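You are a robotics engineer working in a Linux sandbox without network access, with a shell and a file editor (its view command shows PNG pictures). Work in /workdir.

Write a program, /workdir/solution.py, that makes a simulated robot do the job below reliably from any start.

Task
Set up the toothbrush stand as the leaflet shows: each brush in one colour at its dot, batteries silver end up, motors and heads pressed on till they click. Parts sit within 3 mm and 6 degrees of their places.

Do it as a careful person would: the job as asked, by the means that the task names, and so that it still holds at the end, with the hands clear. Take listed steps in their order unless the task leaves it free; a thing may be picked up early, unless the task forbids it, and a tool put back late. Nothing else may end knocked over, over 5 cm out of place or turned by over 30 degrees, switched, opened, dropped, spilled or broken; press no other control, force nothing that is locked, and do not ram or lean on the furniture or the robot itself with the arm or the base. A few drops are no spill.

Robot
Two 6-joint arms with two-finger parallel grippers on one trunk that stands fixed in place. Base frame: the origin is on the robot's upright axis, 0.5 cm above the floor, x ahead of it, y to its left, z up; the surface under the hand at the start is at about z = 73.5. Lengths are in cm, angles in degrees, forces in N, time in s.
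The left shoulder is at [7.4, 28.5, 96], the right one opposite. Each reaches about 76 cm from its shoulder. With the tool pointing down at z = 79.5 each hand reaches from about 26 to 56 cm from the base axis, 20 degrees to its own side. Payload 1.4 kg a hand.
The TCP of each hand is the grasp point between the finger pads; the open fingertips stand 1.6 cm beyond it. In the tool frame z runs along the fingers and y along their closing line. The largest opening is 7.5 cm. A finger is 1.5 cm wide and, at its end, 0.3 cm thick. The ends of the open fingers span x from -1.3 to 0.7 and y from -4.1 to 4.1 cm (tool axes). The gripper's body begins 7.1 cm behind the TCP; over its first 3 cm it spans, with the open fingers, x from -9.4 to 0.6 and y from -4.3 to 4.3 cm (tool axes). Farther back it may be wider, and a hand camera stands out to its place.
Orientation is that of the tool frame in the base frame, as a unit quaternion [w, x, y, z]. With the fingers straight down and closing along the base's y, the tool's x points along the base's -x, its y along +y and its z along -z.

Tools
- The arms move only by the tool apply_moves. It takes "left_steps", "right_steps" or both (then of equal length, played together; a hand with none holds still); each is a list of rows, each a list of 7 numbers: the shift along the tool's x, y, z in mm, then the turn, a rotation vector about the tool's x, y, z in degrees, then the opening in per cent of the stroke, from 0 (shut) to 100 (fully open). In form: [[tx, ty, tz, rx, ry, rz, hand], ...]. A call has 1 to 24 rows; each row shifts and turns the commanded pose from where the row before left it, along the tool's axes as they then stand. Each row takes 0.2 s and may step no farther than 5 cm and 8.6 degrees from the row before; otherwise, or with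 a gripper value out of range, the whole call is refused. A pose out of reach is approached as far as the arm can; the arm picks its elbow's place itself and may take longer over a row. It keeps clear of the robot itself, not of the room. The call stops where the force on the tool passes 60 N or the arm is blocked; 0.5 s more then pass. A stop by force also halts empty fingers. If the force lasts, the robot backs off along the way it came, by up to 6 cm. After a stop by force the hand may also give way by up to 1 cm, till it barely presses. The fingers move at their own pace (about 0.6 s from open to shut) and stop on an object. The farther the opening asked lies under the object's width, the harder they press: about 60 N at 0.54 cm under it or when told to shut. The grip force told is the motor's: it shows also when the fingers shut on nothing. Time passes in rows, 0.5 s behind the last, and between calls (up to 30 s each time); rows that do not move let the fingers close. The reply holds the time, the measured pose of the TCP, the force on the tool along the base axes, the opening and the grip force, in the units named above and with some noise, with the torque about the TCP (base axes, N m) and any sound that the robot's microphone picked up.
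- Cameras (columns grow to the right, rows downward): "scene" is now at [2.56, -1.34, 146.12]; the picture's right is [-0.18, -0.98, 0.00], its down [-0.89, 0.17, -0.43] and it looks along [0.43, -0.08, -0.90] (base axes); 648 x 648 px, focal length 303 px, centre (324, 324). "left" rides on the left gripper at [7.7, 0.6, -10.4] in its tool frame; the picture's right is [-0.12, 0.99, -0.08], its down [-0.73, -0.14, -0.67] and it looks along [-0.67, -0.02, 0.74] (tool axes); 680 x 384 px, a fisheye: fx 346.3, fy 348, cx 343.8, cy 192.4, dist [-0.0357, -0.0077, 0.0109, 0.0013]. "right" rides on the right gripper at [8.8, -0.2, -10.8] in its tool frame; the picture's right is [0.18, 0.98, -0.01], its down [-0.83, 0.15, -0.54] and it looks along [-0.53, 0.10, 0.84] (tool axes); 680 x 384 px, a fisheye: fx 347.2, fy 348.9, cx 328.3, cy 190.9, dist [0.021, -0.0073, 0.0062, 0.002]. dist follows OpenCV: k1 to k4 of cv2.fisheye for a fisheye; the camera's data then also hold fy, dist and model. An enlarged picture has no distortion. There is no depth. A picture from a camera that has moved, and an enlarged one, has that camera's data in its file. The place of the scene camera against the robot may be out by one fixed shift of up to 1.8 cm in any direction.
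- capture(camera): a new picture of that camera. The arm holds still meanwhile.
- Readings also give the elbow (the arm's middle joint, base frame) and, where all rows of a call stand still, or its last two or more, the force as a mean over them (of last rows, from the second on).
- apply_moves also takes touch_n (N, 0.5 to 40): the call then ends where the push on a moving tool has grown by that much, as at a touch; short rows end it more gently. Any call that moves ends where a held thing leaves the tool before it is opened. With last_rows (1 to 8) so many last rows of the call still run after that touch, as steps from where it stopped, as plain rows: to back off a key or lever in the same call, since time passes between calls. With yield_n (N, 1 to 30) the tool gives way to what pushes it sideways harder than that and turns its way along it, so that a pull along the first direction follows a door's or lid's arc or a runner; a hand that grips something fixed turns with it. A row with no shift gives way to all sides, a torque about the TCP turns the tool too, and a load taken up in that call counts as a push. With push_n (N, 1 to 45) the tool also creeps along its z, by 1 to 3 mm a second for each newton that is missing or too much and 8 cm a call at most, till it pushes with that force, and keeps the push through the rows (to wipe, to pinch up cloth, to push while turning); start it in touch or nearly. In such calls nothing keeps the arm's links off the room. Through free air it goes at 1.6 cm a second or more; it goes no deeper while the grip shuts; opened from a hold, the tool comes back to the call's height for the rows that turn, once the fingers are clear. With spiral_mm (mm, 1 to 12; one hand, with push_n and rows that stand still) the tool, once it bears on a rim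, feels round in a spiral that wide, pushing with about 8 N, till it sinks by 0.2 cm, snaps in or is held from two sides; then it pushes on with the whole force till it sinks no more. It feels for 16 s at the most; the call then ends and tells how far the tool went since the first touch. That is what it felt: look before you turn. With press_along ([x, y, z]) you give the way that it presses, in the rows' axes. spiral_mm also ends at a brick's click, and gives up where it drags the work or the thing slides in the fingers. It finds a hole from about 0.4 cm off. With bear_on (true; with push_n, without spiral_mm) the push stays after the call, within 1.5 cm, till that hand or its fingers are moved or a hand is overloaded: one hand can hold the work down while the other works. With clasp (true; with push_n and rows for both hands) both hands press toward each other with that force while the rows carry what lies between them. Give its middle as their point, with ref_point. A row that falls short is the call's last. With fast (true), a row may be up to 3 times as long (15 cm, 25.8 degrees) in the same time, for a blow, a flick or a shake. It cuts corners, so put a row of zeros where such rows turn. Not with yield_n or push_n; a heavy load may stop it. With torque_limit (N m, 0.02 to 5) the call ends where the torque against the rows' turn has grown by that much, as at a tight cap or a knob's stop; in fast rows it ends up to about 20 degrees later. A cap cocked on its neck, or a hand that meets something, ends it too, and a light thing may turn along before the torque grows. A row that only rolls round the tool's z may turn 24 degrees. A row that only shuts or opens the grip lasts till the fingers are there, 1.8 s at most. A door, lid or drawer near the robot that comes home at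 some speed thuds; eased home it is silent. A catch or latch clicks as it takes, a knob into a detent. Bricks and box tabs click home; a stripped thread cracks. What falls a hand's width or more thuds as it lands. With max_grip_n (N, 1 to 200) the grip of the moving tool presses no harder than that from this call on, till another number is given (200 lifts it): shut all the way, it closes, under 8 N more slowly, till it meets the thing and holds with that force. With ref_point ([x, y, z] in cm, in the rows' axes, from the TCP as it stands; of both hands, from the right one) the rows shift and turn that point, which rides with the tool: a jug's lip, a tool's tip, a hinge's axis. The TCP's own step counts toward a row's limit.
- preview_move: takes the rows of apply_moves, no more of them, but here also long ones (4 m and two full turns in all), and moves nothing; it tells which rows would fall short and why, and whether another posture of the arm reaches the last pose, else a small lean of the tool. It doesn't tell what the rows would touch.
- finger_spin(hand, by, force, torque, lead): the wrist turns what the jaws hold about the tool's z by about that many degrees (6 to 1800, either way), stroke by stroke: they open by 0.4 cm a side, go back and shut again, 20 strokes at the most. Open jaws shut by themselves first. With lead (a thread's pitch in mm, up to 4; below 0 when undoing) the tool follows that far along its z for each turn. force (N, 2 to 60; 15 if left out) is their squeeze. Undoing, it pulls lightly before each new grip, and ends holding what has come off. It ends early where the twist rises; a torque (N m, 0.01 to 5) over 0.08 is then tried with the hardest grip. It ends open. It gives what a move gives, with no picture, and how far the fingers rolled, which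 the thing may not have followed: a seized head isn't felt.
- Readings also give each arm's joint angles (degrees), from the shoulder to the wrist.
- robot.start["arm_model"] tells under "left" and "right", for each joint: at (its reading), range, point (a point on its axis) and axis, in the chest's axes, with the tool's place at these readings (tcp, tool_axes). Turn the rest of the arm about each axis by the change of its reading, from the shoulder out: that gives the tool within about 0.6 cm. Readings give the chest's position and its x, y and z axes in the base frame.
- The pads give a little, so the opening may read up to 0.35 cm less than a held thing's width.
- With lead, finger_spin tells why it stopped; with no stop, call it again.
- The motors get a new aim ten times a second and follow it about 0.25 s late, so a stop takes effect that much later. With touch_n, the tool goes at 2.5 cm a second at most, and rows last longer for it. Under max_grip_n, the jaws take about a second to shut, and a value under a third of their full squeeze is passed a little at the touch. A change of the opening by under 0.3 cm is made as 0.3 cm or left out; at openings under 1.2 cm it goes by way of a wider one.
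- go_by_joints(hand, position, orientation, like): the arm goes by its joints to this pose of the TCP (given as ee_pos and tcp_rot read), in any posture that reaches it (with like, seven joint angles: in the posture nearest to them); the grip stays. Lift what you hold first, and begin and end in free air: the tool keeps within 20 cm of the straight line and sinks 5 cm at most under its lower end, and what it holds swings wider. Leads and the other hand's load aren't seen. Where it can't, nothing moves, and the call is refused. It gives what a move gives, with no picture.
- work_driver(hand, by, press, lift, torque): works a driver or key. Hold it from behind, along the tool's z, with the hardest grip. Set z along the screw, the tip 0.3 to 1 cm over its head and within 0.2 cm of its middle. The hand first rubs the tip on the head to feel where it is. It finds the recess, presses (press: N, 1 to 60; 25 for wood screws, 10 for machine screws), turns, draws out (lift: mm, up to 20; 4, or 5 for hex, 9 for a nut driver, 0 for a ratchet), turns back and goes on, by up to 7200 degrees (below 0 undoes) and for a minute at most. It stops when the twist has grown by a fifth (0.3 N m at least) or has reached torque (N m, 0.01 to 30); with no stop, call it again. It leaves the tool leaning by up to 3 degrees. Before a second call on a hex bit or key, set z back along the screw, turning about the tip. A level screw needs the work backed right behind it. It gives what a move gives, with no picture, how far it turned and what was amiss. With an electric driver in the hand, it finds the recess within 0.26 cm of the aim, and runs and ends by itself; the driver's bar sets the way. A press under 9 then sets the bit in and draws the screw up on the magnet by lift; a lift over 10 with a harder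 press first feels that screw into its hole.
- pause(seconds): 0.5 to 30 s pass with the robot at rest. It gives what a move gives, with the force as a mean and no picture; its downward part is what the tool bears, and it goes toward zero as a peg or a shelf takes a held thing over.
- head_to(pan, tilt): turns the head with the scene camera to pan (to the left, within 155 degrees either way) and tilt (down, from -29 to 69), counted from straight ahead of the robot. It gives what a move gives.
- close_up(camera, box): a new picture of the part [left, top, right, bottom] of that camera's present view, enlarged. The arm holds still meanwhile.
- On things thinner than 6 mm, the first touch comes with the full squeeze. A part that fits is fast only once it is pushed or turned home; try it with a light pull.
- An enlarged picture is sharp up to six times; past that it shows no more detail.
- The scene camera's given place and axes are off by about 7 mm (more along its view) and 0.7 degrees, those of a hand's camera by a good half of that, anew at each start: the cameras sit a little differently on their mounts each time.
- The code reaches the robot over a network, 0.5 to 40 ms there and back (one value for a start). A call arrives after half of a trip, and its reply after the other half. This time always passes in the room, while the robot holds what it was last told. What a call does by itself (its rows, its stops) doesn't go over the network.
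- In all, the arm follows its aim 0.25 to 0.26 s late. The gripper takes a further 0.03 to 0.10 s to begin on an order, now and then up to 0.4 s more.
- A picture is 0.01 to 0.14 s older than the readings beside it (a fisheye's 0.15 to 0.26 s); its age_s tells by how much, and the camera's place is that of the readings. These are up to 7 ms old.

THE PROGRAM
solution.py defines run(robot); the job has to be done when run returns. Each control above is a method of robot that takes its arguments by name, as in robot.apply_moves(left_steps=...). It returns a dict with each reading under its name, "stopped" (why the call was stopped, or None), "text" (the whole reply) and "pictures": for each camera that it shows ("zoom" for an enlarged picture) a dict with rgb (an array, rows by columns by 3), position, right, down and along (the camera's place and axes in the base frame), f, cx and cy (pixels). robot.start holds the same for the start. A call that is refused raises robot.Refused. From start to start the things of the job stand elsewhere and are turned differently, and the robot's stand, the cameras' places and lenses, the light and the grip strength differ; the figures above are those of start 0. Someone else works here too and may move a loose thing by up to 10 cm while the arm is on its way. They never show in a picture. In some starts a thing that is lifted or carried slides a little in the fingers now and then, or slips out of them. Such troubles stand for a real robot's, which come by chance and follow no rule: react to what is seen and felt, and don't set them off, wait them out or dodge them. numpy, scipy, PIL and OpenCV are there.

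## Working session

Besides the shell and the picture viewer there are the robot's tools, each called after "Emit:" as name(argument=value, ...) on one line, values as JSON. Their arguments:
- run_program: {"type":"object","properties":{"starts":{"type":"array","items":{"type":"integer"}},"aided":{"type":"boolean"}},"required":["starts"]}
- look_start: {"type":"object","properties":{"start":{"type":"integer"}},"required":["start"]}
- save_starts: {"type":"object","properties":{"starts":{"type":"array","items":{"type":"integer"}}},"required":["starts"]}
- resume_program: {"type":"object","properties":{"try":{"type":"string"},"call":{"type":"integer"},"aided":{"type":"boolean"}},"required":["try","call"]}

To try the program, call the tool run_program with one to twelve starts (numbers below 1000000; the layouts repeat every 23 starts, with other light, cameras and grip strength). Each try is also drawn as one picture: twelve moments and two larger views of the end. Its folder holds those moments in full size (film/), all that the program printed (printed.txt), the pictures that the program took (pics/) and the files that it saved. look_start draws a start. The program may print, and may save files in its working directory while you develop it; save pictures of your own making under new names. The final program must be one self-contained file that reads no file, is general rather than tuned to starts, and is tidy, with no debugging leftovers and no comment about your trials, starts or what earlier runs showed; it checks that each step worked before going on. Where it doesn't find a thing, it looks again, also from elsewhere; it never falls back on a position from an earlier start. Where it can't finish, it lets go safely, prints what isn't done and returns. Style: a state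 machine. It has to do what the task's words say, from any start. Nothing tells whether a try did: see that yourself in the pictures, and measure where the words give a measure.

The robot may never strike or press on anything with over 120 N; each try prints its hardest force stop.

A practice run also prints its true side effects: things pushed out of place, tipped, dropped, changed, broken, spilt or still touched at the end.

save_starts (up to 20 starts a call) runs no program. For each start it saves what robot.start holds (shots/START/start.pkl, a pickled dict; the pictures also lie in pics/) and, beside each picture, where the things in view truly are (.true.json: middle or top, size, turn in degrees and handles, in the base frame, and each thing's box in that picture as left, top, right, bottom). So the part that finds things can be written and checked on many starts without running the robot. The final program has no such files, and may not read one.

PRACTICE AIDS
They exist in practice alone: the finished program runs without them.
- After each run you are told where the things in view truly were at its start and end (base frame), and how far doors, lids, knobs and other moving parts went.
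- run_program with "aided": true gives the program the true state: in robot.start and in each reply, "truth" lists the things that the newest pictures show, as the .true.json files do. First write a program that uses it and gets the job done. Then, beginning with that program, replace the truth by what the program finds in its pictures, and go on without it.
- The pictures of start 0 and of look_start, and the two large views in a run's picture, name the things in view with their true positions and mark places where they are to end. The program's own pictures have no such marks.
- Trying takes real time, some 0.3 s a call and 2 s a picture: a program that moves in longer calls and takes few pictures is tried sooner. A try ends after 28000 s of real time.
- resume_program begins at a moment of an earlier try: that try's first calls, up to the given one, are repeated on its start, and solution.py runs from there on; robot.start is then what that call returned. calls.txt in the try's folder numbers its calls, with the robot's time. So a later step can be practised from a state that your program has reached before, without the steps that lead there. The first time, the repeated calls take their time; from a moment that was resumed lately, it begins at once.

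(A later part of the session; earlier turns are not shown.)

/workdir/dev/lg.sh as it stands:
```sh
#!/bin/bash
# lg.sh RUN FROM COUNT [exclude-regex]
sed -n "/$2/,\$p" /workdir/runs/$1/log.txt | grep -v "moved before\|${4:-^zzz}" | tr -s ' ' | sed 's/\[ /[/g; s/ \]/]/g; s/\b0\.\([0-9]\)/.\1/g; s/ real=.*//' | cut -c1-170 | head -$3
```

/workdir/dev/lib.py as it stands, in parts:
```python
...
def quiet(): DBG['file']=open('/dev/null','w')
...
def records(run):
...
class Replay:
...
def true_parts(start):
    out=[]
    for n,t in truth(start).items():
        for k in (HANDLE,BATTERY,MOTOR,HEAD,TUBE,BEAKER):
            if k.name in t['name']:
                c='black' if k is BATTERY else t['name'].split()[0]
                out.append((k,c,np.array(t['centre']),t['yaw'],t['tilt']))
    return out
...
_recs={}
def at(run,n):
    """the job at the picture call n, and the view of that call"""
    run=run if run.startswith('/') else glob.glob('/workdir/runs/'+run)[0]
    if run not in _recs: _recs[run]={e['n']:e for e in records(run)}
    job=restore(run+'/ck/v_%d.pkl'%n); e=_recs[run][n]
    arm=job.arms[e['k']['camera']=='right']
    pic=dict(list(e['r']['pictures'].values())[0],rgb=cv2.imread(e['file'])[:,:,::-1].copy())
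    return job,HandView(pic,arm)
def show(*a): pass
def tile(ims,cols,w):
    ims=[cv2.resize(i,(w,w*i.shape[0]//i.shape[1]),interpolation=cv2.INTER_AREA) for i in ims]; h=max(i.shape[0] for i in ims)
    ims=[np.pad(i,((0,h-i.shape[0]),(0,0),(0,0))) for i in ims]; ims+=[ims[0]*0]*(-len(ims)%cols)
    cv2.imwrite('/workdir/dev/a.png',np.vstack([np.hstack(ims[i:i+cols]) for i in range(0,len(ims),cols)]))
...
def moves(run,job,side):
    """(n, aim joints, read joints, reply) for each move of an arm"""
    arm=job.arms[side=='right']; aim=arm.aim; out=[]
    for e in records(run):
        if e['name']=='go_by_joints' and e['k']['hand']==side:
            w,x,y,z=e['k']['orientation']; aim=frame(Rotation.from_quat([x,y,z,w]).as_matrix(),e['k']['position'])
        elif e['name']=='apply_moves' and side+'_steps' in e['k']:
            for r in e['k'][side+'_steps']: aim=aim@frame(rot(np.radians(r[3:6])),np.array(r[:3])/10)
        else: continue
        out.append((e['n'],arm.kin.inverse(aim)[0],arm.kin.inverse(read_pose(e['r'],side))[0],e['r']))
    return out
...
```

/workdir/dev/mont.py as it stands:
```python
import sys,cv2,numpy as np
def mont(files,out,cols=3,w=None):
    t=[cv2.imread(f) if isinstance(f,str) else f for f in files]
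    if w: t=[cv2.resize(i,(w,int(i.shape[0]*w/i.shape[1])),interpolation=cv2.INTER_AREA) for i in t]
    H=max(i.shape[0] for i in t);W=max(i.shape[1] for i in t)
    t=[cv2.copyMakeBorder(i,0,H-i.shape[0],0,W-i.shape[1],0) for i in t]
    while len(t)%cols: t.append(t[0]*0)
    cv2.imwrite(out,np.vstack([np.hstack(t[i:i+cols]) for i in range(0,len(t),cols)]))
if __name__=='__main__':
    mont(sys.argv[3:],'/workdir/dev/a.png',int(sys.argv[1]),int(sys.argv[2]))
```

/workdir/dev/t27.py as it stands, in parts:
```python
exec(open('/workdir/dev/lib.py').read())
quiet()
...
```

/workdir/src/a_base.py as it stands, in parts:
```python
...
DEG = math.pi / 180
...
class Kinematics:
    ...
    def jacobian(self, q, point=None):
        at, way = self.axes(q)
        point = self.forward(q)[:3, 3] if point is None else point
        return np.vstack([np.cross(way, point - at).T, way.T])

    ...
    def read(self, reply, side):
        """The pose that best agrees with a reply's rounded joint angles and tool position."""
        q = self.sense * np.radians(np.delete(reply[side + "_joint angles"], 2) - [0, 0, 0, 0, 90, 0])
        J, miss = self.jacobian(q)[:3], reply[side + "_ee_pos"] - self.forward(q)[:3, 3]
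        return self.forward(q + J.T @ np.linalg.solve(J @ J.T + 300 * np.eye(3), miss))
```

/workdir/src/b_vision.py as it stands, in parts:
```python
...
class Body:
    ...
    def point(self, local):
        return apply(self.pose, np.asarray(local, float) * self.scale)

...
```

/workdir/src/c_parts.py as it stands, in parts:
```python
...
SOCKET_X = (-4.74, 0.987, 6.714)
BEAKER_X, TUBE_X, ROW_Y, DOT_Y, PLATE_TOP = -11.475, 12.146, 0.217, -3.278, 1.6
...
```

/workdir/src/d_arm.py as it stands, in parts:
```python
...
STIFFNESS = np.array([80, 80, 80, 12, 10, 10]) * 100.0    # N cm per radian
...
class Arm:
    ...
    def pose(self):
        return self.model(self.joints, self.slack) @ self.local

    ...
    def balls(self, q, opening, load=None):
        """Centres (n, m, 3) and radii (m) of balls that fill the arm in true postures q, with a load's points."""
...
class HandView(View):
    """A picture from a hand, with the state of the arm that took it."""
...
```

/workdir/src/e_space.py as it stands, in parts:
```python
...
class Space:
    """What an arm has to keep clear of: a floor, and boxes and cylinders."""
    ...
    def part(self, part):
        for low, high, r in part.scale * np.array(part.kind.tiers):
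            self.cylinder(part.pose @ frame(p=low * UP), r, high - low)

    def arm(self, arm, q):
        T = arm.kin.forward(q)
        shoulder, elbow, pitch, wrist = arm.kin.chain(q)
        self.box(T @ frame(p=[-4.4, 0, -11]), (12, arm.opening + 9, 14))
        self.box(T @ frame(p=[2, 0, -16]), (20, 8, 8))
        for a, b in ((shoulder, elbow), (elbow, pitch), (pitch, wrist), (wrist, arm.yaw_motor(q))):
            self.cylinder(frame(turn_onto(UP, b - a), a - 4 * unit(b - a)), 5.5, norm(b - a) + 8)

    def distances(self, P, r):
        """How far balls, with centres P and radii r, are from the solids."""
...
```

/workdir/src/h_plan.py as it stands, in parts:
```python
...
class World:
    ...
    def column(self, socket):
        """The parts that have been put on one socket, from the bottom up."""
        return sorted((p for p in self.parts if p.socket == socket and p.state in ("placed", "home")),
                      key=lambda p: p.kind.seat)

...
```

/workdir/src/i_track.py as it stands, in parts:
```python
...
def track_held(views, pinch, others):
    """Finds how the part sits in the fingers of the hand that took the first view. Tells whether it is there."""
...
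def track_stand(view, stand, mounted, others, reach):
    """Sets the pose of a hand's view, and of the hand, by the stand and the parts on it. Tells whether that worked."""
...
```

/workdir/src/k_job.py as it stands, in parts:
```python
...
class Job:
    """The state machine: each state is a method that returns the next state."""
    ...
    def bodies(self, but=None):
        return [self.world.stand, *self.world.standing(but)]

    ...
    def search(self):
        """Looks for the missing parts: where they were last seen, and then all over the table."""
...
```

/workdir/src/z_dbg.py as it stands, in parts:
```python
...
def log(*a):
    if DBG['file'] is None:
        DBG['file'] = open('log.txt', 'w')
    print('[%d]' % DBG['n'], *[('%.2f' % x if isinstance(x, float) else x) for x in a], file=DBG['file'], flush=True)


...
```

Emit:
run_program(starts=[0,6,10], aided=true)

```text
start 0: the program ran to its end; ended at 542 s after 324 calls; force stops 0; side effects: none; picture: runs/018_start0/film.png
truly, at the start (base frame, cm): toothbrush stand middle [34.9, -6.0, 75.6], turned -118.0 degrees; blue brush handle middle [47.5, 28.9, 77.1], turned 120.0 degrees; battery middle [38.3, -50.2, 76.0], turned -131.0 degrees; red brush handle middle [42.7, -8.7, 77.1], turned 112.0 degrees; battery middle [18.4, -17.0, 76.0], turned 155.0 degrees; green brush handle middle [52.9, 5.7, 77.1], turned -2.0 degrees; battery middle [47.4, -22.7, 76.0], turned 65.0 degrees; yellow rinsing beaker middle [22.0, -39.4, 77.8], turned -69.0 degrees; teal toothpaste tube middle [43.9, -16.6, 79.3], turned 63.0 degrees; blue brush motor middle [38.6, 14.8, 74.9], turned -135.0 degrees; blue brush head middle [46.2, -37.3, 77.5], turned -124.0 degrees; red brush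 motor middle [49.2, 15.0, 74.9], turned 119.0 degrees; red brush head middle [44.5, -41.7, 77.5], turned -100.0 degrees; green brush motor middle [54.8, 34.0, 74.9], turned -144.0 degrees; green brush head middle [40.9, -43.4, 77.5], turned -117.0 degrees; spares holder middle [42.3, -39.0, 74.6], turned -120.0 degrees
truly, at the end (base frame, cm): toothbrush stand middle [34.9, -6.0, 75.6], turned -118.0 degrees; blue brush handle middle [37.2, -2.1, 78.7], turned 71.0 degrees; battery middle [31.9, -12.1, 81.0], turned -132.0 degrees; red brush handle middle [34.5, -7.1, 78.7], turned 84.0 degrees; battery middle [18.4, -17.0, 76.0], turned 155.0 degrees; green brush handle middle [31.9, -12.1, 78.7], turned -26.0 degrees; battery middle [34.5, -7.1, 81.0], turned 150.0 degrees; yellow rinsing beaker middle [22.0, -39.4, 77.8], turned -69.0 degrees; teal toothpaste tube middle [43.9, -16.6, 79.3], turned 63.0 degrees; blue brush motor middle [38.6, 14.8, 74.9], turned -135.0 degrees; blue brush head middle [46.2, -37.3, 77.5], turned -124.0 degrees; red brush motor middle [49.2, 15.0, 74.9], turned 119.0 degrees; red brush head middle [44.5, -41.7, 77.5], turned -100.0 degrees; green brush motor middle [54.8, 34.0, 74.9], turned -144.0 degrees; green brush head middle [40.9, -43.4, 77.5], turned -117.0 degrees; spares holder middle [42.3, -39.0, 74.6], turned -120.0 degrees
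approach: the battery isn't where it was
approach: the battery isn't where it was
grasp: the battery isn't where it was
Not done: blue motor, blue head, red motor, red head, green motor, green head, battery, tube, beaker

start 6: the program ran to its end; ended at 1031 s after 718 calls; force stops 0; side effects: brushes green motor is still touched; picture: runs/018_start6/film.png
truly, at the start (base frame, cm): toothbrush stand middle [44.9, 0.6, 75.6], turned -89.0 degrees; blue brush handle middle [46.1, 38.4, 77.2], turned -179.0 degrees; battery middle [56.5, -9.5, 76.0], turned 152.0 degrees; red brush handle middle [31.0, 11.6, 77.2], turned 131.0 degrees; battery middle [33.7, -37.1, 76.0], turned 107.0 degrees; green brush handle middle [46.6, 18.9, 77.2], turned -134.0 degrees; battery middle [61.2, -15.6, 76.0], turned -111.0 degrees; yellow rinsing beaker middle [55.6, -0.2, 77.9], turned -4.0 degrees; teal toothpaste tube middle [45.0, -37.4, 79.4], turned -35.0 degrees; blue brush motor middle [60.2, 25.5, 74.8], turned -174.0 degrees; blue brush head middle [54.8, -29.5, 77.5], turned -99.0 degrees; red brush motor middle [45.0, 29.5, 74.8], turned -150.0 degrees; red brush head middle [54.5, -26.1, 77.5], turned -99.0 degrees; green brush motor middle [60.7, 37.0, 74.8], turned -102.0 degrees; green brush head middle [55.8, -32.2, 77.5], turned -95.0 degrees; spares holder middle [53.7, -29.8, 74.6], turned -84.0 degrees
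truly, at the end (base frame, cm): toothbrush stand middle [44.9, 0.6, 75.6], turned -89.0 degrees; blue brush handle middle [45.2, 5.3, 78.8], turned 159.0 degrees; battery middle [45.2, -6.6, 81.2], turned -172.0 degrees; red brush handle middle [45.3, -0.7, 78.8], turned 123.0 degrees; battery middle [45.1, 5.2, 81.2], turned 175.0 degrees; green brush handle middle [45.3, -6.5, 78.8], turned -126.0 degrees; battery middle [45.3, -0.6, 81.2], turned -101.0 degrees; yellow rinsing beaker middle [55.6, -0.2, 77.9], turned -4.0 degrees; teal toothpaste tube middle [45.0, -37.4, 79.4], turned -35.0 degrees; blue brush motor middle [32.3, 11.4, 77.2], turned -96.0 degrees; blue brush head middle [54.8, -29.5, 77.5], turned -99.0 degrees; red brush motor middle [36.4, -25.9, 74.8], turned -160.0 degrees; red brush head middle [54.5, -26.1, 77.5], turned -99.0 degrees; green brush motor middle [26.0, -31.7, 94.0], turned -38.0 degrees; green brush head middle [55.8, -32.2, 77.5], turned -95.0 degrees; spares holder middle [53.7, -29.8, 74.6], turned -84.0 degrees
grasp: the blue motor isn't where it was
insert: the blue motor doesn't go in
grasp: the red motor isn't where it was
grasp: the fingers didn't get the red motor
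grasp: the fingers didn't get the green motor
grasp: the fingers didn't get the green motor
grasp: the fingers didn't get the green motor
grasp: the fingers didn't get the green motor
Not done: blue motor, blue head, red motor, red head, green motor, green head, tube, beaker

start 10: the program ran to its end; ended at 802 s after 542 calls; force stops 0; side effects: brushes red motor is still touched; picture: runs/018_start10/film.png
truly, at the start (base frame, cm): toothbrush stand middle [39.2, 10.1, 75.1], turned -85.0 degrees; blue brush handle middle [26.8, 37.9, 76.5], turned 23.0 degrees; battery middle [45.5, -30.7, 75.5], turned 51.0 degrees; red brush handle middle [54.4, 42.9, 76.5], turned -155.0 degrees; battery middle [42.9, -35.4, 75.5], turned 43.0 degrees; green brush handle middle [52.3, 3.8, 76.5], turned -76.0 degrees; battery middle [62.8, -25.2, 75.5], turned -41.0 degrees; yellow rinsing beaker middle [25.4, -3.3, 77.2], turned 4.0 degrees; teal toothpaste tube middle [33.9, -18.7, 78.6], turned -173.0 degrees; blue brush motor middle [37.5, 30.5, 74.4], turned -88.0 degrees; blue brush head middle [53.3, -16.3, 76.9], turned -109.0 degrees; red brush motor middle [51.3, 14.8, 74.4], turned 73.0 degrees; red brush head middle [51.9, -20.3, 76.9], turned -109.0 degrees; green brush motor middle [45.8, 44.2, 76.5], turned -102.0 degrees; green brush head middle [54.7, -12.2, 76.9], turned -109.0 degrees; toothbrush leaflet middle [71.0, 10.1, 87.5], turned -88.0 degrees
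truly, at the end (base frame, cm): toothbrush stand middle [39.2, 10.1, 75.1], turned -85.0 degrees; blue brush handle middle [39.1, 14.4, 78.0], turned -83.0 degrees; battery middle [40.0, 3.6, 80.2], turned 115.0 degrees; red brush handle middle [39.6, 9.0, 78.0], turned -172.0 degrees; battery middle [39.1, 14.4, 80.2], turned 114.0 degrees; green brush handle middle [40.0, 3.6, 78.0], turned -85.0 degrees; battery middle [39.5, 9.0, 80.2], turned -7.0 degrees; yellow rinsing beaker middle [25.4, -3.3, 77.2], turned 4.0 degrees; teal toothpaste tube middle [33.9, -18.7, 78.6], turned -173.0 degrees; blue brush motor middle [39.1, 14.3, 84.0], turned -162.0 degrees; blue brush head middle [53.3, -16.3, 76.9], turned -109.0 degrees; red brush motor middle [26.7, 31.4, 94.3], turned 44.0 degrees; red brush head middle [51.9, -20.3, 76.9], turned -109.0 degrees; green brush motor middle [40.0, 3.6, 83.9], turned -126.0 degrees; green brush head middle [54.7, -12.2, 76.9], turned -109.0 degrees; spares holder middle [50.8, -15.4, 74.2], turned -109.0 degrees
grasp: the fingers didn't get the blue motor
grasp: the fingers didn't get the blue motor
grasp: the fingers didn't get the red motor
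grasp: the fingers didn't get the red motor
grasp: the fingers didn't get the blue motor
grasp: the fingers didn't get the blue motor
grasp: the fingers didn't get the red motor
grasp: the fingers didn't get the red motor
Not done: blue motor, blue head, red motor, red head, green head, tube, beaker
```

```bash
cd /workdir && cat > dev/tr.sh <<'E'
#!/bin/bash
# tr.sh RUN BEFORE MAX : the lines before each trouble
grep -v "moved before\|creep\|poise " /workdir/runs/$1/log.txt | grep -m ${3:-9} -B${2:-4} "TROUBLE\|Traceback" | tr -s ' ' | sed 's/\[ /[/g; s/ \]/]/g; s/\b0\.\([0-9]\)/.\1/g; s/ real=.*//' | cut -c1-150
E
chmod +x dev/*.sh; dev/tr.sh 018_start0 4; grep census runs/018_start0/log.txt | grep batt| cut -c1-100; echo; dev/tr.sh 018_start6 5 5; echo; dev/tr.sh 018_start10 6 1; tail -1 runs/018_start6/log.txt
```

```text
[205] leg battery right cost 2.50 g -15.00 1.10 1 [34.28 -7.19 79.89]
[205] == APPROACH battery t=336
[207] REPLY None ["right hand out of reach, approached as far as the arm can: row 8 (row 8: the arm would meet the robot's body; short by 1.4 cm and .
[208] loose battery .00 .01 [.63 -1.78 -0. -0. 0. -0.]
[208] TROUBLE the battery isn't where it was
--
[221] == CHOOSE battery t=366
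[221] leg battery right cost 2.03 g -20.00 .70 1 [34.28 -7.19 79.89]
[221] == APPROACH battery t=366
[223] loose battery .00 .04 [1.04 1.06 -0. .01 -.01 .03]
[223] TROUBLE the battery isn't where it was
--
[279] REPLY None ["right hand out of reach, approached as far as the arm can: row 2 (row 2: the arm would meet the robot's body; short by .9 cm and 2.
[281] REPLY None ['right hand out of reach, approached as far as the arm can: row 2 (row 2: joint 4 at its end (1 is at the shoulder); short by 4.6 cm
[282] REPLY None ['right hand out of reach, approached as far as the arm can: row 1 (row 1: joint 4 at its end (1 is at the shoulder); short by 4.5 cm
[296] loose battery .19 .87 [-.07 .17 -.05 .32 -.04 -.16]
[296] TROUBLE the battery isn't where it was
[59] census battery 3.05 [ 38.13 -50.54  76.16] True True
[59] census battery 1.80 [ 18.17 -17.11  76.16] True True
[59] census battery 1.43 [ 47.27 -22.77  76.15] True True
[59] census battery 1.35 [ 37.97 -52.42  74.37] False False
[59] census battery 0.73 [ 17.62 -18.88  74.36] False False
[59] census battery 0.32 [ 66.88 -77.72  76.3 ] True False
[59] census battery 0.23 [ 8.74 50.74 76.19] True False
[59] census battery 0.20 [48.43 54.72 74.35] False False
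[59] census battery 0.19 [ 67.76 -79.09  74.43] False False
[59] census battery 0.17 [37.68 -4.62 76.17] True False
[59] census battery 0.16 [ 41.94 -34.87  74.31] False False
[59] census battery 0.13 [88.28 12.1  74.34] False False
[59] census battery 0.13 [ 37.42 -41.71  76.15] True False
[59] census battery 0.12 [ 41.59 -38.4   74.33] False False
[59] census battery 0.11 [56.71 52.84 74.37] False False
[59] census battery 0.11 [ 42.55 -44.76  74.34] False False
[59] census battery 0.11 [ 7.25 52.46 74.35] False False
[221] census battery 0.44 [ 18.17 -17.27  76.16] True True
[221] census battery 0.25 [  0.16 -66.95  74.39] False False
[221] census battery 0.14 [  0.86 -65.48  76.19] True False
[240] census battery 0.41 [ 18.03 -17.05  76.15] True True
[322] census battery 0.21 [ 57.98 -29.69  74.41] False True

[328] leg blue motor left cost 4.09 g -45.00 1.10 0 [45.1 5.76 81.41]
[328] == APPROACH blue motor t=477
[331] loose blue motor .90 .96 [-.15 .04 .37 .01 -.14 -.19]
[331] == GRASP blue motor t=487
[335] loose blue motor .67 .44 [-.66 -.31 -.09 .04 -.35 -.17]
[335] TROUBLE the blue motor isn't where it was
--
[513] stand left 631 883 [-.02 -.02 .03 .1 -.05 0.]
[513] stand right 594 650 [.22 .14 .08 -.12 -.11 .58]
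[513] column [-.02 .06] .67
[513] held blue motor 2 .60 [-.04 -0. .02 -.05 .02 -.03]
[513] seen at [.24 .09 .01]
[514] TROUBLE the blue motor doesn't go in
--
[531] loose red motor .86 .99 [.04 .04 .36 .31 -.53 -.17]
[531] == GRASP red motor t=764
[534] loose red motor .73 .53 [-.77 -.46 -.04 -.08 .13 .94]
[534] grasp miss [.56 -.08 -.7] gap 5.97
[544] loose red motor .68 .45 [-.02 .12 .09 .46 -.71 1.03]
[544] TROUBLE the red motor isn't where it was
--
[596] == GRASP red motor t=861
[602] stand right 1045 1601 [-.05 -.13 0. -.29 -.06 -.44]
[602] column [-.01 -.01] .77
[602] grasp miss [-.21 .23 -.01] gap 3.69
[604] closed 2.31 .49 57.20
[604] TROUBLE the fingers didn't get the red motor
--
[663] grasp miss [-.13 -.02 -.51] gap 3.69
[666] stand right 1056 1431 [-.02 .01 .03 -.06 .09 .03]
[666] column [0. -0.] .90
[666] grasp miss [-.07 -.02 -.43] gap 3.69
[668] closed 2.38 .49 57.60
[668] TROUBLE the fingers didn't get the green motor

[361] stand left 807 1098 [.37 -.11 .05 .33 -.29 .17]
[361] == GRASP blue motor t=543
[366] stand left 1352 1651 [.03 .11 -.1 -.05 -.02 .02]
[366] column [-.01 0.] .93
[366] grasp miss [.01 -.04 .01] gap 3.65
[368] closed 2.06 .45 56.90
[368] TROUBLE the fingers didn't get the blue motor
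[716] == FINISH green motor t=1024 real=926
```

```bash
cd /workdir && grep "REPLY" runs/018_start0/log.txt | cut -c1-330 | head -5; dev/lg.sh 018_start6 '^\[33[5-9]\]' 60 'creep\|poise \|census\|stand \|column'; ls runs/018_start6/ov | tr '\n' ' ' | grep -o "\b\(33[0-9]\|51[0-9]\|534\)\.jpg" | tr '\n' ' '; python3 dev/mont.py 4 480 runs/018_start0/ov/{208,223,296}.jpg runs/018_start6/ov/{335,512,513,534,544}.jpg
```

```text
[207] REPLY None ["right hand out of reach, approached as far as the arm can: row 8 (row 8: the arm would meet the robot's body; short by 1.4 cm and 0.0 degrees)"]
[279] REPLY None ["right hand out of reach, approached as far as the arm can: row 2 (row 2: the arm would meet the robot's body; short by 0.9 cm and 2.0 degrees)"]
[281] REPLY None ['right hand out of reach, approached as far as the arm can: row 2 (row 2: joint 4 at its end (1 is at the shoulder); short by 4.6 cm and 2.0 degrees)']
[282] REPLY None ['right hand out of reach, approached as far as the arm can: row 1 (row 1: joint 4 at its end (1 is at the shoulder); short by 4.5 cm and 2.0 degrees)']
[307] REPLY None ['right hand out of reach, approached as far as the arm can: row 2 (row 2: joint 6 at its end (1 is at the shoulder); short by 0.9 cm and 2.0 degrees)']
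[335] loose blue motor .67 .44 [-.66 -.31 -.09 .04 -.35 -.17]
[335] TROUBLE the blue motor isn't where it was
[335] == RECOVER blue motor t=493
[340] == CHOOSE blue motor t=500
[340] == SEARCH blue motor t=500
[349] == CHOOSE blue motor t=518
[349] leg blue motor left cost 5.88 g -40.00 1.10 0 [45.1 5.76 81.41]
[349] == APPROACH blue motor t=518
[352] loose blue motor .89 .98 [.01 .05 .34 .09 -.86 .27]
[352] == GRASP blue motor t=526
[357] loose blue motor .63 .89 [-.18 -.09 -.01 -.01 .12 -.14]
[357] grasp miss [.26 .06 -.12] gap 5.97
[359] closed 2.69 2.77 58.20
[360] == CARRY blue motor t=537
[366] watch 2 .62 .54 32.00
[368] held blue motor 2 .63 [-.05 -.02 .16 .53 1.09 .44]
[368] == ALIGN blue motor t=554
[376] held blue motor 2 .53 [.01 -.04 .02 .06 .02 .02]
[376] poised [.03 .04] .91 tilt [-1.11 -.28]
[376] == INSERT blue motor t=563
[377] dipped [.04 .11 -.1]
[378] dipped [.15 .27 -.04]
[380] held blue motor 2 .52 [-.02 0. .02 -.04 .22 -.02]
[380] seen at [.08 .27 .03]
[381] == ALIGN blue motor t=573
[388] held blue motor 2 .57 [-.06 -.02 -.02 .04 -.76 .03]
[388] poised [0. 0.] -.03 tilt [.29 -.62]
[388] == INSERT blue motor t=579
[389] dipped [.07 .07 -.01]
[390] dipped [.25 .28 -.02]
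[392] held blue motor 2 .48 [.12 .04 .05 -.16 1.35 -.1]
[392] seen at [.26 .18 .02]
[393] == ALIGN blue motor t=588
[401] held blue motor 2 .63 [-.09 -.02 -.08 .11 -1.37 .07]
[401] poised [-0. .04] .39 tilt [-.19 -.41]
[401] == INSERT blue motor t=595
[402] dipped [.01 .11 0.]
[403] dipped [.25 .28 -.01]
[405] held blue motor 2 .62 [.05 -.03 .08 -.12 .67 -.11]
[405] seen at [.3 .33 0.]
[406] == ALIGN blue motor t=604
[413] held blue motor 2 .61 [-.01 .01 -.08 .14 -.74 .12]
[413] poised [-.04 -.04] .41 tilt [-.12 .29]
[413] == INSERT blue motor t=610
[414] dipped [.04 -.07 .03]
[415] dipped [.17 .01 .01]
[417] held blue motor 2 .51 [.04 -.02 .09 -.01 1.23 -.02]
[417] seen at [.23 .01 .01]
[418] == ALIGN blue motor t=620
[424] held blue motor 2 .60 [-.05 .03 -.13 -.04 -1.15 0.]
[424] poised [-.14 -.05] .46 tilt [.21 -.24]
[430] held blue motor 2 .59 [.01 0. .04 -.05 .05 -.03]
[430] poised [0. -0.] .65 tilt [-.46 -.48]
[430] == INSERT blue motor t=631
[431] dipped [.05 .28 .03]
[432] dipped [.29 .33 .02]
[434] held blue motor 2 .63 [0. -.01 .1 -.07 .58 -.05]
[434] seen at [.36 .5 .03]
[435] == ALIGN blue motor t=641
[446] held blue motor 2 .59 [-.03 0. -.11 .01 -.72 .01]
331.jpg 335.jpg 512.jpg 513.jpg 534.jpg 
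```

View /workdir/dev/a.png

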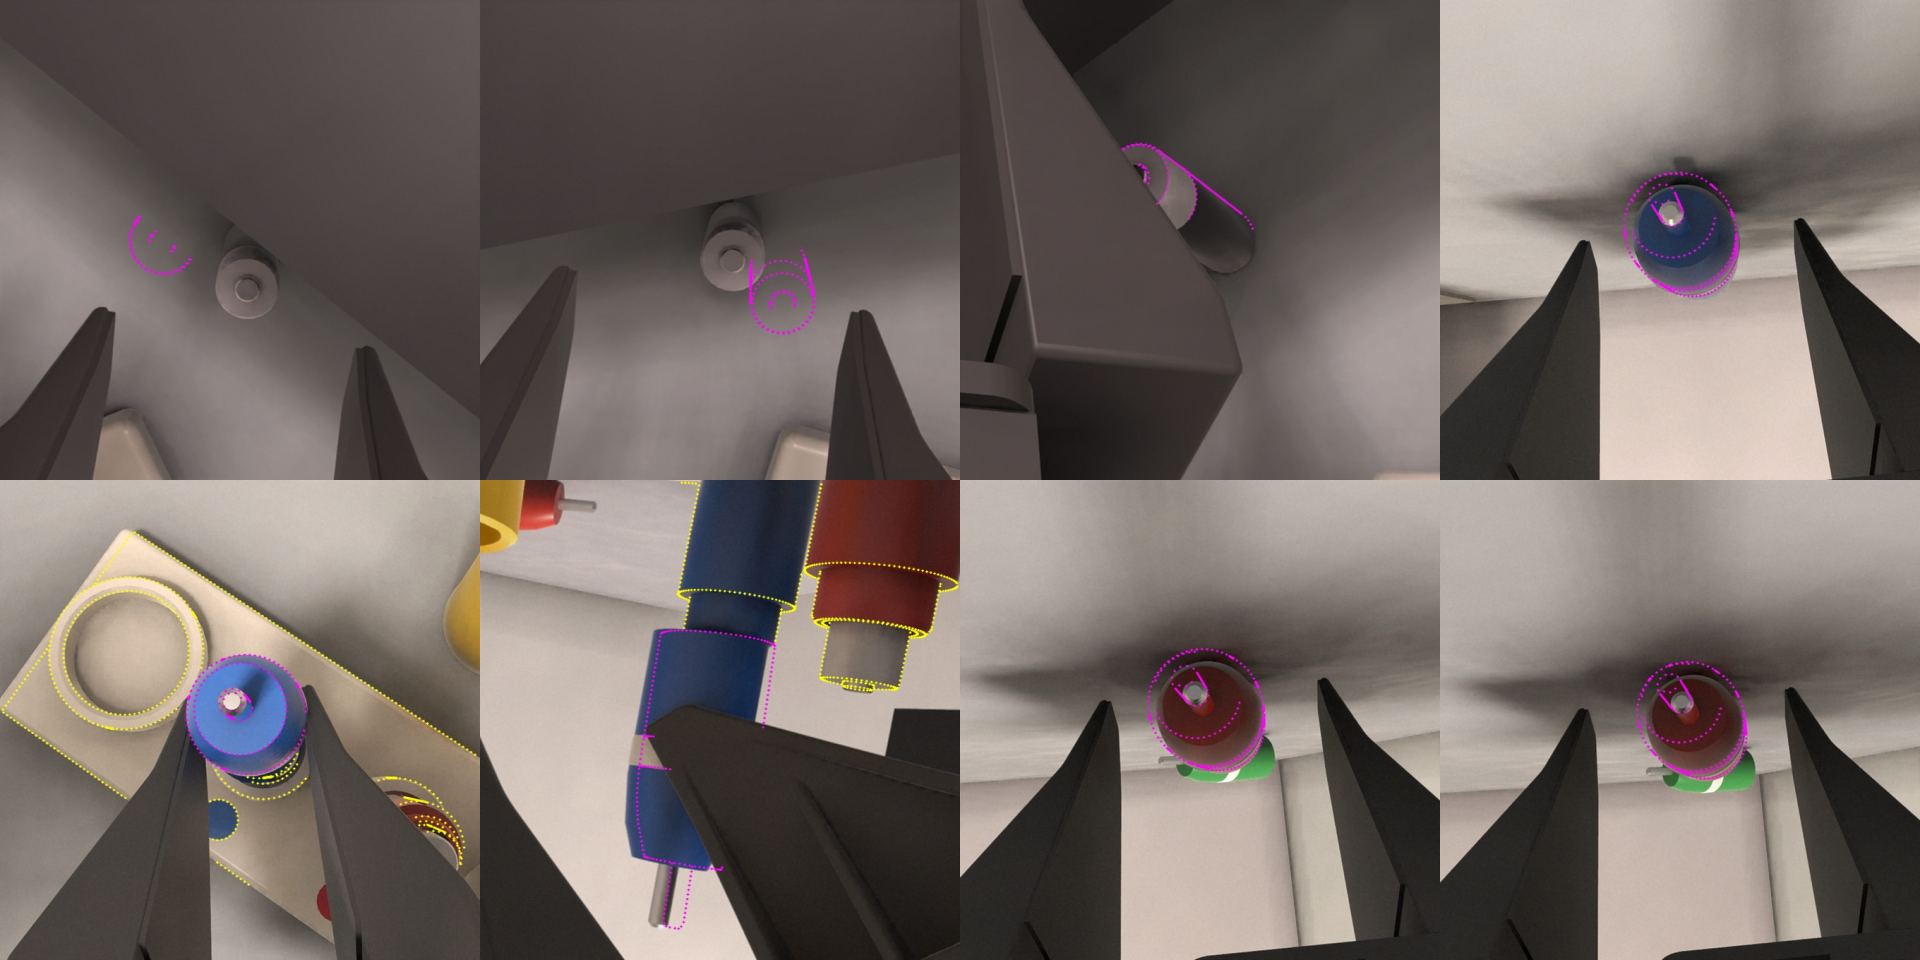

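```bash
cd /workdir && python3 - <<'E'
import re
s=open('dev/lib.py').read()
s=s.replace("    return job,HandView(pic,arm)","    v=HandView(pic,arm); v.n=n\n    if job.leg: v.focus=job.leg.part.middle\n    return job,v")
s+='''
def true_at(run,n,name):
    run=run if run.startswith('/') else glob.glob('/workdir/runs/'+run)[0]
    if run not in _recs: _recs[run]={e['n']:e for e in records(run)}
    return [t for t in _recs[run][n]['r']['truth'] if re.search(name,t['name']) and 'centre' in t]
import re
'''
open('dev/lib.py','w').write(s)
E
cat > dev/t36.py <<'E'
exec(open('/workdir/dev/lib.py').read())
quiet(); run='018_start6'; ims=[]
for n in (367,375,387,400,412,429,512):
    job,v=at(run,n); job2,w=at(run,n+1); p=job.leg.part; st=job.world.stand; h=job.world.column(0)[0]
    tm,th,ts=(np.array(true_at(run,n,k)[0]['centre']) for k in('blue brush motor','blue brush handle','stand'))
    sock=st.point([SOCKET_X[0],ROW_Y,0])
    prior=(p.middle-sock)[:2]
    oth=[q for q in job.world.parts if q.state!='missing']
    track_stand(v,st,[],oth,0.6); track_stand(v,st,[],oth,0.6); track_held([v],job.leg.pinch,job.bodies())
    print(n,'true m-h',(tm-th)[:2],'h',th[:2],'| prior m-sock',prior,'worker only',(p.middle-sock)[:2],'h-sock',(h.middle-sock)[:2],'red-sock',(job.world.column(1)[0].middle-st.point([SOCKET_X[1],ROW_Y,0]))[:2],'weye',w.eye)
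    if n in(367,375): ims+=[cv2.imread('/workdir/runs/%s/ov/%d.jpg'%(run,k)) for k in(n,n+1)]
print(sock,st.pose[:3,3],st.scale)
tile([cv2.imread('/workdir/runs/%s/ov/%d.jpg'%(run,366))]+ims[:3],4,480)
E
python3 dev/t36.py; dev/lg.sh 018_start6 '^\[360\]' 18
```

```text
367 true m-h [0.1 0.3] h [45.2  5.2] | prior m-sock [0.18 0.23] worker only [-0.1   0.28] h-sock [ 0.01 -0.02] red-sock [-0.   -0.08] weye [ 58.75 -22.76  86.15]
375 true m-h [ 0.3 -0.2] h [45.2  5.2] | prior m-sock [ 0.12 -0.22] worker only [ 0.12 -0.19] h-sock [ 0.   -0.01] red-sock [-0.   -0.08] weye [ 58.95 -22.79  86.25]
387 true m-h [ 0.4 -0.1] h [45.1  5.3] | prior m-sock [ 0.1  -0.06] worker only [0.12 0.08] h-sock [ 0.12 -0.02] red-sock [-0.   -0.08] weye [ 59.16 -22.79  86.29]
400 true m-h [0.3 0.1] h [45.2  5.2] | prior m-sock [ 0.11 -0.02] worker only [0.16 0.15] h-sock [0.1  0.04] red-sock [-0.   -0.08] weye [ 59.04 -22.89  86.4 ]
412 true m-h [ 0.3 -0.2] h [45.2  5.3] | prior m-sock [ 0.16 -0.12] worker only [ 0.13 -0.09] h-sock [0.1  0.06] red-sock [-0.   -0.08] weye [ 59.05 -22.89  86.31]
429 true m-h [0.4 0.2] h [45.2  5.2] | prior m-sock [0.2  0.19] worker only [0.19 0.2 ] h-sock [0.1  0.08] red-sock [-0.   -0.08] weye [ 58.68 -23.1   86.25]
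512 true m-h [0.4 0.1] h [45.2  5.3] | prior m-sock [0.29 0.11] worker only [0.27 0.2 ] h-sock [0.14 0.08] red-sock [-0.   -0.08] weye [ 58.56 -23.18  86.26]
[45.09  5.78 73.41] [44.95  0.91 73.41] 1.0265420747539005
[360] == CARRY blue motor t=537
[363] stand left 406 494 [-.36 .18 -.06 -.1 -.68 -.01]
[366] stand right 704 978 [-.22 -.35 -.03 -.2 .33 -1.14]
[366] watch 2 .62 .54 32.00
[368] stand left 629 750 [-.08 -.13 -.09 .29 -.18 .06]
[368] stand right 515 617 [.19 -.04 .1 -.1 -.15 .26]
[368] column [-.01 .01] .93
[368] held blue motor 2 .63 [-.05 -.02 .16 .53 1.09 .44]
[368] == ALIGN blue motor t=554
[374] poise 5 [3, 4] [-0. 0.] .94 fold 66.89
[376] stand left 625 792 [-.03 -.06 -.02 .22 -.18 -.07]
[376] stand right 688 762 [.07 -.11 .02 -0. .01 .04]
[376] column [-0. 0.] .93
[376] held blue motor 2 .53 [.01 -.04 .02 .06 .02 .02]
[376] poised [.03 .04] .91 tilt [-1.11 -.28]
[376] == INSERT blue motor t=563
[377] dipped [.04 .11 -.1]
[378] dipped [.15 .27 -.04]
```

View /workdir/dev/a.png

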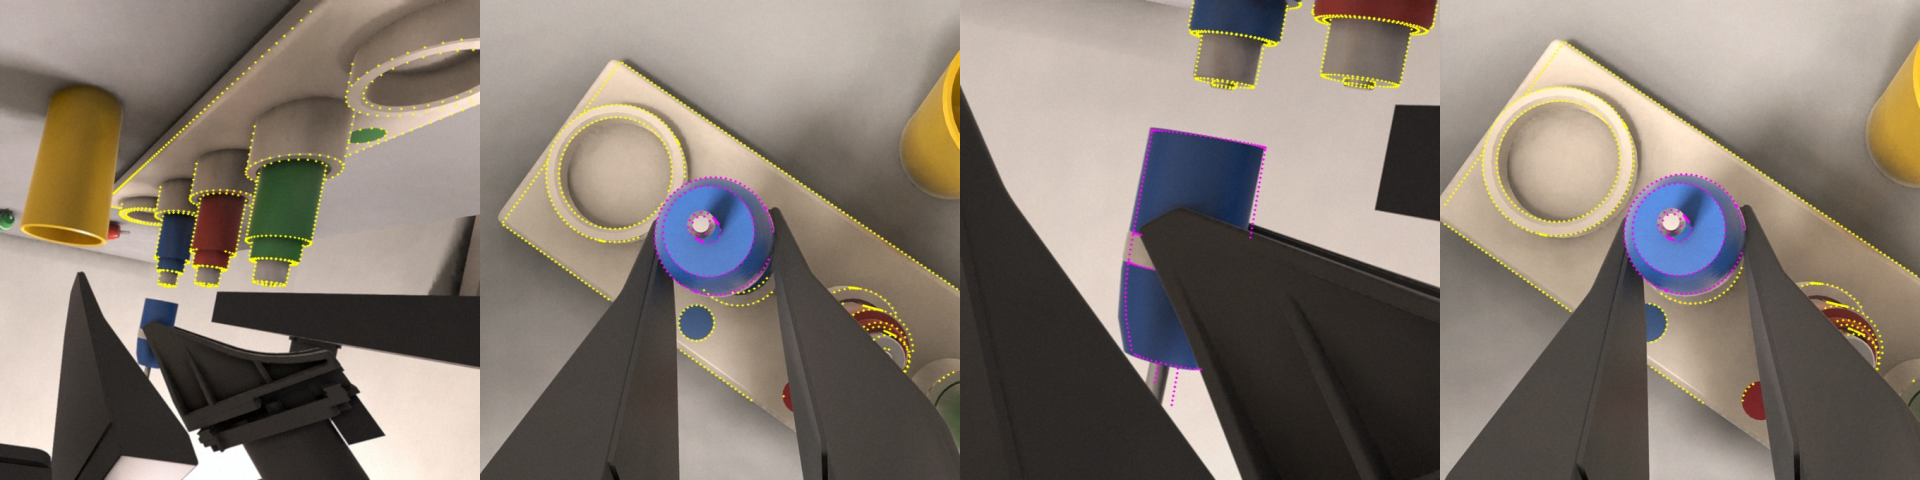

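```bash
cd /workdir && cat > dev/t37.py <<'E'
exec(open('/workdir/dev/lib.py').read())
quiet(); run='/workdir/runs/018_start0'
job=Job(Replay(run)); arm=job.arms[1]; sp=Space(73)
np.set_printoptions(precision=1)
for n,a,q,r in moves(run,job,'right'):
    if 205<n<213 or 276<n<284 or 304<n<312:
        c,rad=arm.balls(q[None],r['right_opening']); d=sp.distances(c[0],rad)
        print(n,q/DEG,(a-q)/DEG,r['right_ee_pos'],'clear %.1f'%d.min(),d.argmin()-len(d),c[0][d.argmin()],'reach' in r['text'])
E
python3 dev/t37.py | tr -s ' '
```

```text
Traceback (most recent call last):
  File "/workdir/dev/t37.py", line 5, in <module>
    for n,a,q,r in moves(run,job,'right'):
                   ~~~~~^^^^^^^^^^^^^^^^^
  File "<string>", line 107, in moves
  File "<string>", line 110, in read_pose
TypeError: 'NoneType' object is not subscriptable
```

```bash
cd /workdir && sed -i "s/^        if e\['name'\]=='go_by_joints' and/        if not e['r']: continue\n        if e['name']=='go_by_joints' and/" dev/lib.py && python3 dev/t37.py | tr -s ' '; grep REFUSED runs/018_start*/log.txt | cut -c1-260
```

```text
207 [ 40.6 9.7 123.2 63.3 -4.2 8.5] [ 0.4 3.6 2.8 -6. -0.9 0.8] [18.16, -17.13, 87.96] clear 0.1 -84 [ 16.5 -15.9 86.7] True
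211 [ 40.5 9.6 123.3 63. -4.2 8.5] [ 0.4 3.7 2.7 -5.8 -0.9 0.8] [18.21, -17.09, 87.92] clear 0.1 -84 [ 16.5 -15.9 86.7] False
212 [ 40. 4.1 111.7 79.8 -4.5 8.1] [-0. -0.1 3. -4. -0.6 -0.4] [18.49, -17.04, 95.17] clear 3.5 -84 [ 16.8 -15.8 94. ] False
277 [ 15.4 1.6 135.7 59. -21.5 51.8] [-0.5 0.8 0.4 -0.8 -1.2 0.4] [18.07, -17.04, 88.47] clear -0.1 -83 [ 16.3 -17.5 87.4] False
279 [ 15.4 3. 136.5 57.1 -21.5 51.5] [ 0.8 19.9 7. -26.2 1.6 -2. ] [18.06, -17.04, 87.69] clear -0.2 -83 [ 16.2 -17.7 86.6] True
280 [ 13.8 -5.3 122.9 77.6 -22.2 51.5] [ 1.6 8.6 13.4 -21.7 0.7 -0.1] [19.05, -17.05, 96.23] clear 3.5 -84 [ 19.4 -15.1 95.2] False
281 [ 13.1 -6.2 114.3 86.3 -23.4 51.6] [ 0.7 0.9 8.5 -9.1 0.8 -0.1] [19.69, -16.8, 100.37] clear 3.5 -84 [ 20. -14.8 99.3] True
282 [ 13.2 -6.3 114.4 86.8 -23.4 51.7] [-0.1 0.3 -0.2 0.8 -0. -0.2] [19.51, -16.82, 100.45] clear 3.5 -84 [ 19.9 -14.9 99.4] True
283 [ 13.1 -6.2 114.4 86.9 -23.6 51.6] [-0.1 0.2 -0.2 1.1 0.3 -0.2] [19.47, -16.82, 100.46] clear 3.5 -84 [ 19.8 -14.9 99.4] False
305 [ 36.7 -54.1 133.1 66.6 -7.2 92.3] [-14. 33.9 0.1 2.8 -13. -10.8] [15.67, -14.79, 102.86] clear 3.5 -84 [ 18.6 -12. 103.9] False
307 [ 78.2 -64.8 133.6 67.6 18.1 113.8] [ -36.3 41.3 -18.8 8. -13.1 -135.5] [10.77, -13.72, 105.2] clear 3.5 -84 [ 13. -10.7 107. ] True
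308 [ 52.9 -37. 127.2 52. -8.9 8.1] [ 15. 18.2 6. 18.2 27.6 -92. ] [16.56, -10.75, 101.57] clear 3.5 -84 [ 13.7 -7.8 101. ] False
309 [ 52.8 -37. 127.2 52. -9.1 7.9] [ 15.1 18.2 5.9 18.2 27.8 -91.8] [16.56, -10.75, 101.57] clear 3.5 -84 [ 13.7 -7.8 101. ] False
311 [ 71.5 -49.7 122.4 85.8 25.3 50.4] [-26.2 25.9 6.5 -20.8 -17.7 -94.3] [12.87, -22.2, 102.81] clear 3.5 -84 [ 12.1 -18.3 101.5] True
runs/018_start0/log.txt:[301] REFUSED go_by_joints it found no way there; nothing moved
```

```bash
cd /workdir && sed -i 's/if 205<n<213 or 276<n<284 or 304<n<312/if 283<n<305/' dev/t37.py && python3 dev/t37.py | tr -s ' ' | cut -c1-110; dev/lg.sh 018_start0 '^\[27[0-9]\]' 14 | cut -c1-120
```

```text
284 [ 13.2 -6.2 114.4 86.9 -23.5 51.8] [-0.1 0.2 -0.2 1.1 0.3 -0.2] [19.46, -16.81, 100.46] clear 3.5 -84 [ 19
285 [ 13.2 -6.1 114.3 87. -23.4 51.9] [-0.2 0.1 -0.1 1. 0.2 -0.2] [19.46, -16.8, 100.48] clear 3.5 -84 [ 19.8 
286 [ 13.3 -6.2 114.3 87. -23.4 51.9] [-0.1 0.2 -0.1 1. 0.3 -0.3] [19.45, -16.79, 100.48] clear 3.5 -84 [ 19.8
287 [ 13.2 -6.2 114.3 87. -23.4 51.8] [-0. 0.2 -0.2 1. 0.3 -0.2] [19.45, -16.82, 100.47] clear 3.5 -84 [ 19.8 
288 [ 13.3 5.1 114.1 87.1 -23.7 51.8] [-0.1 1.7 0. -0.1 0.3 -0.2] [20.07, -16.59, 97.72] clear 3.5 -84 [ 20.2 
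289 [ 13.3 17.4 113.9 87.2 -23.7 51.8] [-0.1 1.4 0.2 -0.2 0.3 -0.2] [20.17, -16.55, 94.61] clear 3.5 -84 [ 20.
290 [ 13.2 29.1 113.7 87.4 -23.8 51.6] [-0. 1.7 0.4 -0.3 0.4 -0. ] [19.67, -16.68, 91.69] clear 2.1 -79 [ 17.8
291 [ 13.4 41.1 113.4 87.5 -23.8 51.7] [-0.2 1.6 0.8 -0.4 0.4 -0.1] [18.61, -16.88, 88.79] clear 0.1 -83 [ 16.
292 [ 13.5 50.8 113.1 87.6 -23.9 51.7] [-0.3 4. 1. -0.5 0.5 -0. ] [17.33, -17.13, 86.67] clear -1.0 -83 [ 15.4
293 [ 13.5 50.8 113.1 87.6 -23.9 51.7] [-0.3 16. 1. -0.5 0.5 -0. ] [17.33, -17.13, 86.67] clear -1.0 -83 [ 15.
294 [ 13.5 50.8 113.1 87.6 -23.9 51.7] [-0.3 27.9 1. -0.5 0.5 -0. ] [17.33, -17.13, 86.67] clear -1.0 -83 [ 15
295 [ 13.5 50.8 113.1 87.6 -23.9 51.7] [-0.3 35.4 1. -0.5 0.5 -0. ] [17.33, -17.13, 86.67] clear -1.0 -83 [ 15
299 [ 13.5 50.8 113.1 87.6 -23.9 51.7] [-0.3 35.4 1. -0.5 0.5 -0. ] [17.33, -17.13, 86.66] clear -1.0 -83 [ 15
300 [ 13.5 50.8 113.1 87.6 -23.9 51.7] [-0.3 35.4 1. -0.5 0.5 -0. ] [17.33, -17.13, 86.66] clear -1.0 -83 [ 15
302 [ 13.5 50.8 113.1 87.6 -23.9 51.7] [-0.3 35.4 1. -0.5 0.5 -0. ] [17.33, -17.13, 86.66] clear -1.0 -83 [ 15
304 [ 36.2 -54. 133.1 66.7 -7.6 92.2] [-13.6 33.8 0.1 2.7 -12.6 -10.7] [15.68, -14.8, 102.88] clear 3.5 -84 [ 
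[270] sunk [-.15 .15 1.16] tilt [.23 .42] [3.84 3.63 -.1]
[270] == RELEASE battery t=440
[273] == CHECK battery t=445
[275] stand right 1244 1643 [.07 -.09 .06 .21 .32 -.08]
[275] stand left 1472 2033 [.13 .08 .07 .09 .24 -.28]
[275] column [.16 .15] .87
[275] check battery .87 [-.01 -.01 -.01 -.33 -.21 -.01] False
[275] == CHOOSE battery t=445
[275] leg battery right cost 3.59 g -25.00 .70 0 [36.98 -2.2 79.89]
[275] == APPROACH battery t=445
[278] loose battery .63 .82 [.14 -.14 -.15 -.44 -.02 1.89]
[278] == GRASP battery t=455
[279] REPLY None ["right hand out of reach, approached as far as the arm can: row 2 (row 2: the arm would meet the robot
[281] REPLY None ['right hand out of reach, approached as far as the arm can: row 2 (row 2: joint 4 at its end (1 is at 
```

```bash
cd /workdir && cat > dev/t38.py <<'E'
exec(open('/workdir/dev/lib.py').read())
quiet()
for run in('018_start6','018_start10','017_start6'):
  run='/workdir/runs/'+run; job=Job(Replay(run))
  for arm in job.arms:
    S=[];M=[];s=arm.side
    for n,a,q,r in moves(run,job,s):
        w=np.r_[r.get(s+'_mean force',r[s+'_wrist_force']),100*np.array(r[s+'_wrist_torque'])]
        S.append((a-q)/DEG); M.append(-arm.kin.jacobian(q).T@w/100)
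    S,M=np.array(S),np.array(M); o=[]
    for j in range(6):
        c=np.polyfit(S[:,j],M[:,j],1); e=M[:,j]*100/STIFFNESS[j]/DEG-S[:,j]
        o.append('K%.0f e%.1f+-%.1f(%.1f)'%(c[0]/DEG,e.mean(),e.std(),np.abs(e).max()))
    print(s,len(S),*o,np.abs(S).max(0).round())
for s in range(23):
    print(s,*['%s%s'%(k.name,p[:2].round().astype(int).tolist()) for k,c,p,y,t in true_parts(s) if p[0]<23],end=' | ')
E
python3 dev/t38.py; grep -n "press" runs/018_start10/log.txt | tr -s ' ' | cut -c1-110
```

```text
left 321 K38 e-0.1+-0.3(1.3) K21 e-0.2+-1.0(3.4) K62 e-0.1+-0.5(1.9) K-16 e-0.9+-3.5(13.3) K0 e-0.0+-1.2(3.9) K5 e-0.0+-0.7(2.9) [1. 3. 3. 3. 2. 2.]
right 168 K25 e-0.0+-0.3(1.2) K-4 e0.0+-1.3(3.5) K42 e-0.3+-0.9(4.6) K-25 e-1.1+-5.0(14.3) K0 e0.1+-0.8(3.1) K4 e0.1+-0.7(2.7) [1. 3. 4. 4. 1. 3.]
left 230 K35 e0.1+-0.2(0.7) K22 e-0.2+-0.9(2.8) K53 e0.2+-0.5(1.9) K-8 e-0.5+-3.1(12.6) K-1 e0.1+-0.9(3.8) K4 e-0.0+-0.6(2.3) [1. 4. 2. 3. 2. 2.]
right 136 K23 e0.0+-0.3(1.0) K7 e-0.1+-1.0(2.9) K66 e-0.4+-0.5(2.2) K-27 e-0.8+-3.8(10.9) K4 e0.1+-0.7(2.0) K3 e-0.0+-0.8(3.1) [1. 3. 2. 2. 1. 3.]
left 965 K33 e0.0+-0.2(0.9) K35 e0.0+-0.7(2.5) K52 e0.2+-0.4(1.9) K-1 e-0.4+-1.9(11.5) K0 e0.1+-1.0(4.2) K5 e-0.2+-0.4(2.7) [1. 4. 2. 2. 2. 2.]
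right 217 K34 e-0.1+-0.2(0.6) K70 e-0.1+-0.9(2.6) K73 e0.0+-0.5(1.8) K-1 e0.1+-3.5(12.0) K2 e-0.1+-0.7(2.5) K4 e-0.0+-0.5(2.9) [ 1. 16.  9.  3.  2.  3.]
0 battery[18, -17] beaker[22, -39] | 1 | 2 | 3 | 4 handle[20, 42] handle[19, 36] | 5 | 6 | 7 motor[20, 32] | 8 | 9 beaker[20, -27] | 10 | 11 | 12 motor[23, 54] | 13 | 14 | 15 | 16 | 17 | 18 | 19 | 20 beaker[23, -21] | 21 | 22 handle[0, 57] motor[19, 60] motor[20, 48] | 590:[485] press 4 [-0.01 0.06 -0.04 0.17 -0.05 0.11] [ 0.8 -0.2 6.2] 2.45
592:[486] press 8 [-0.11 0.16 -0.21 0.26 0.19 0.15] [-1.6 1.4 8.5] 2.45
```

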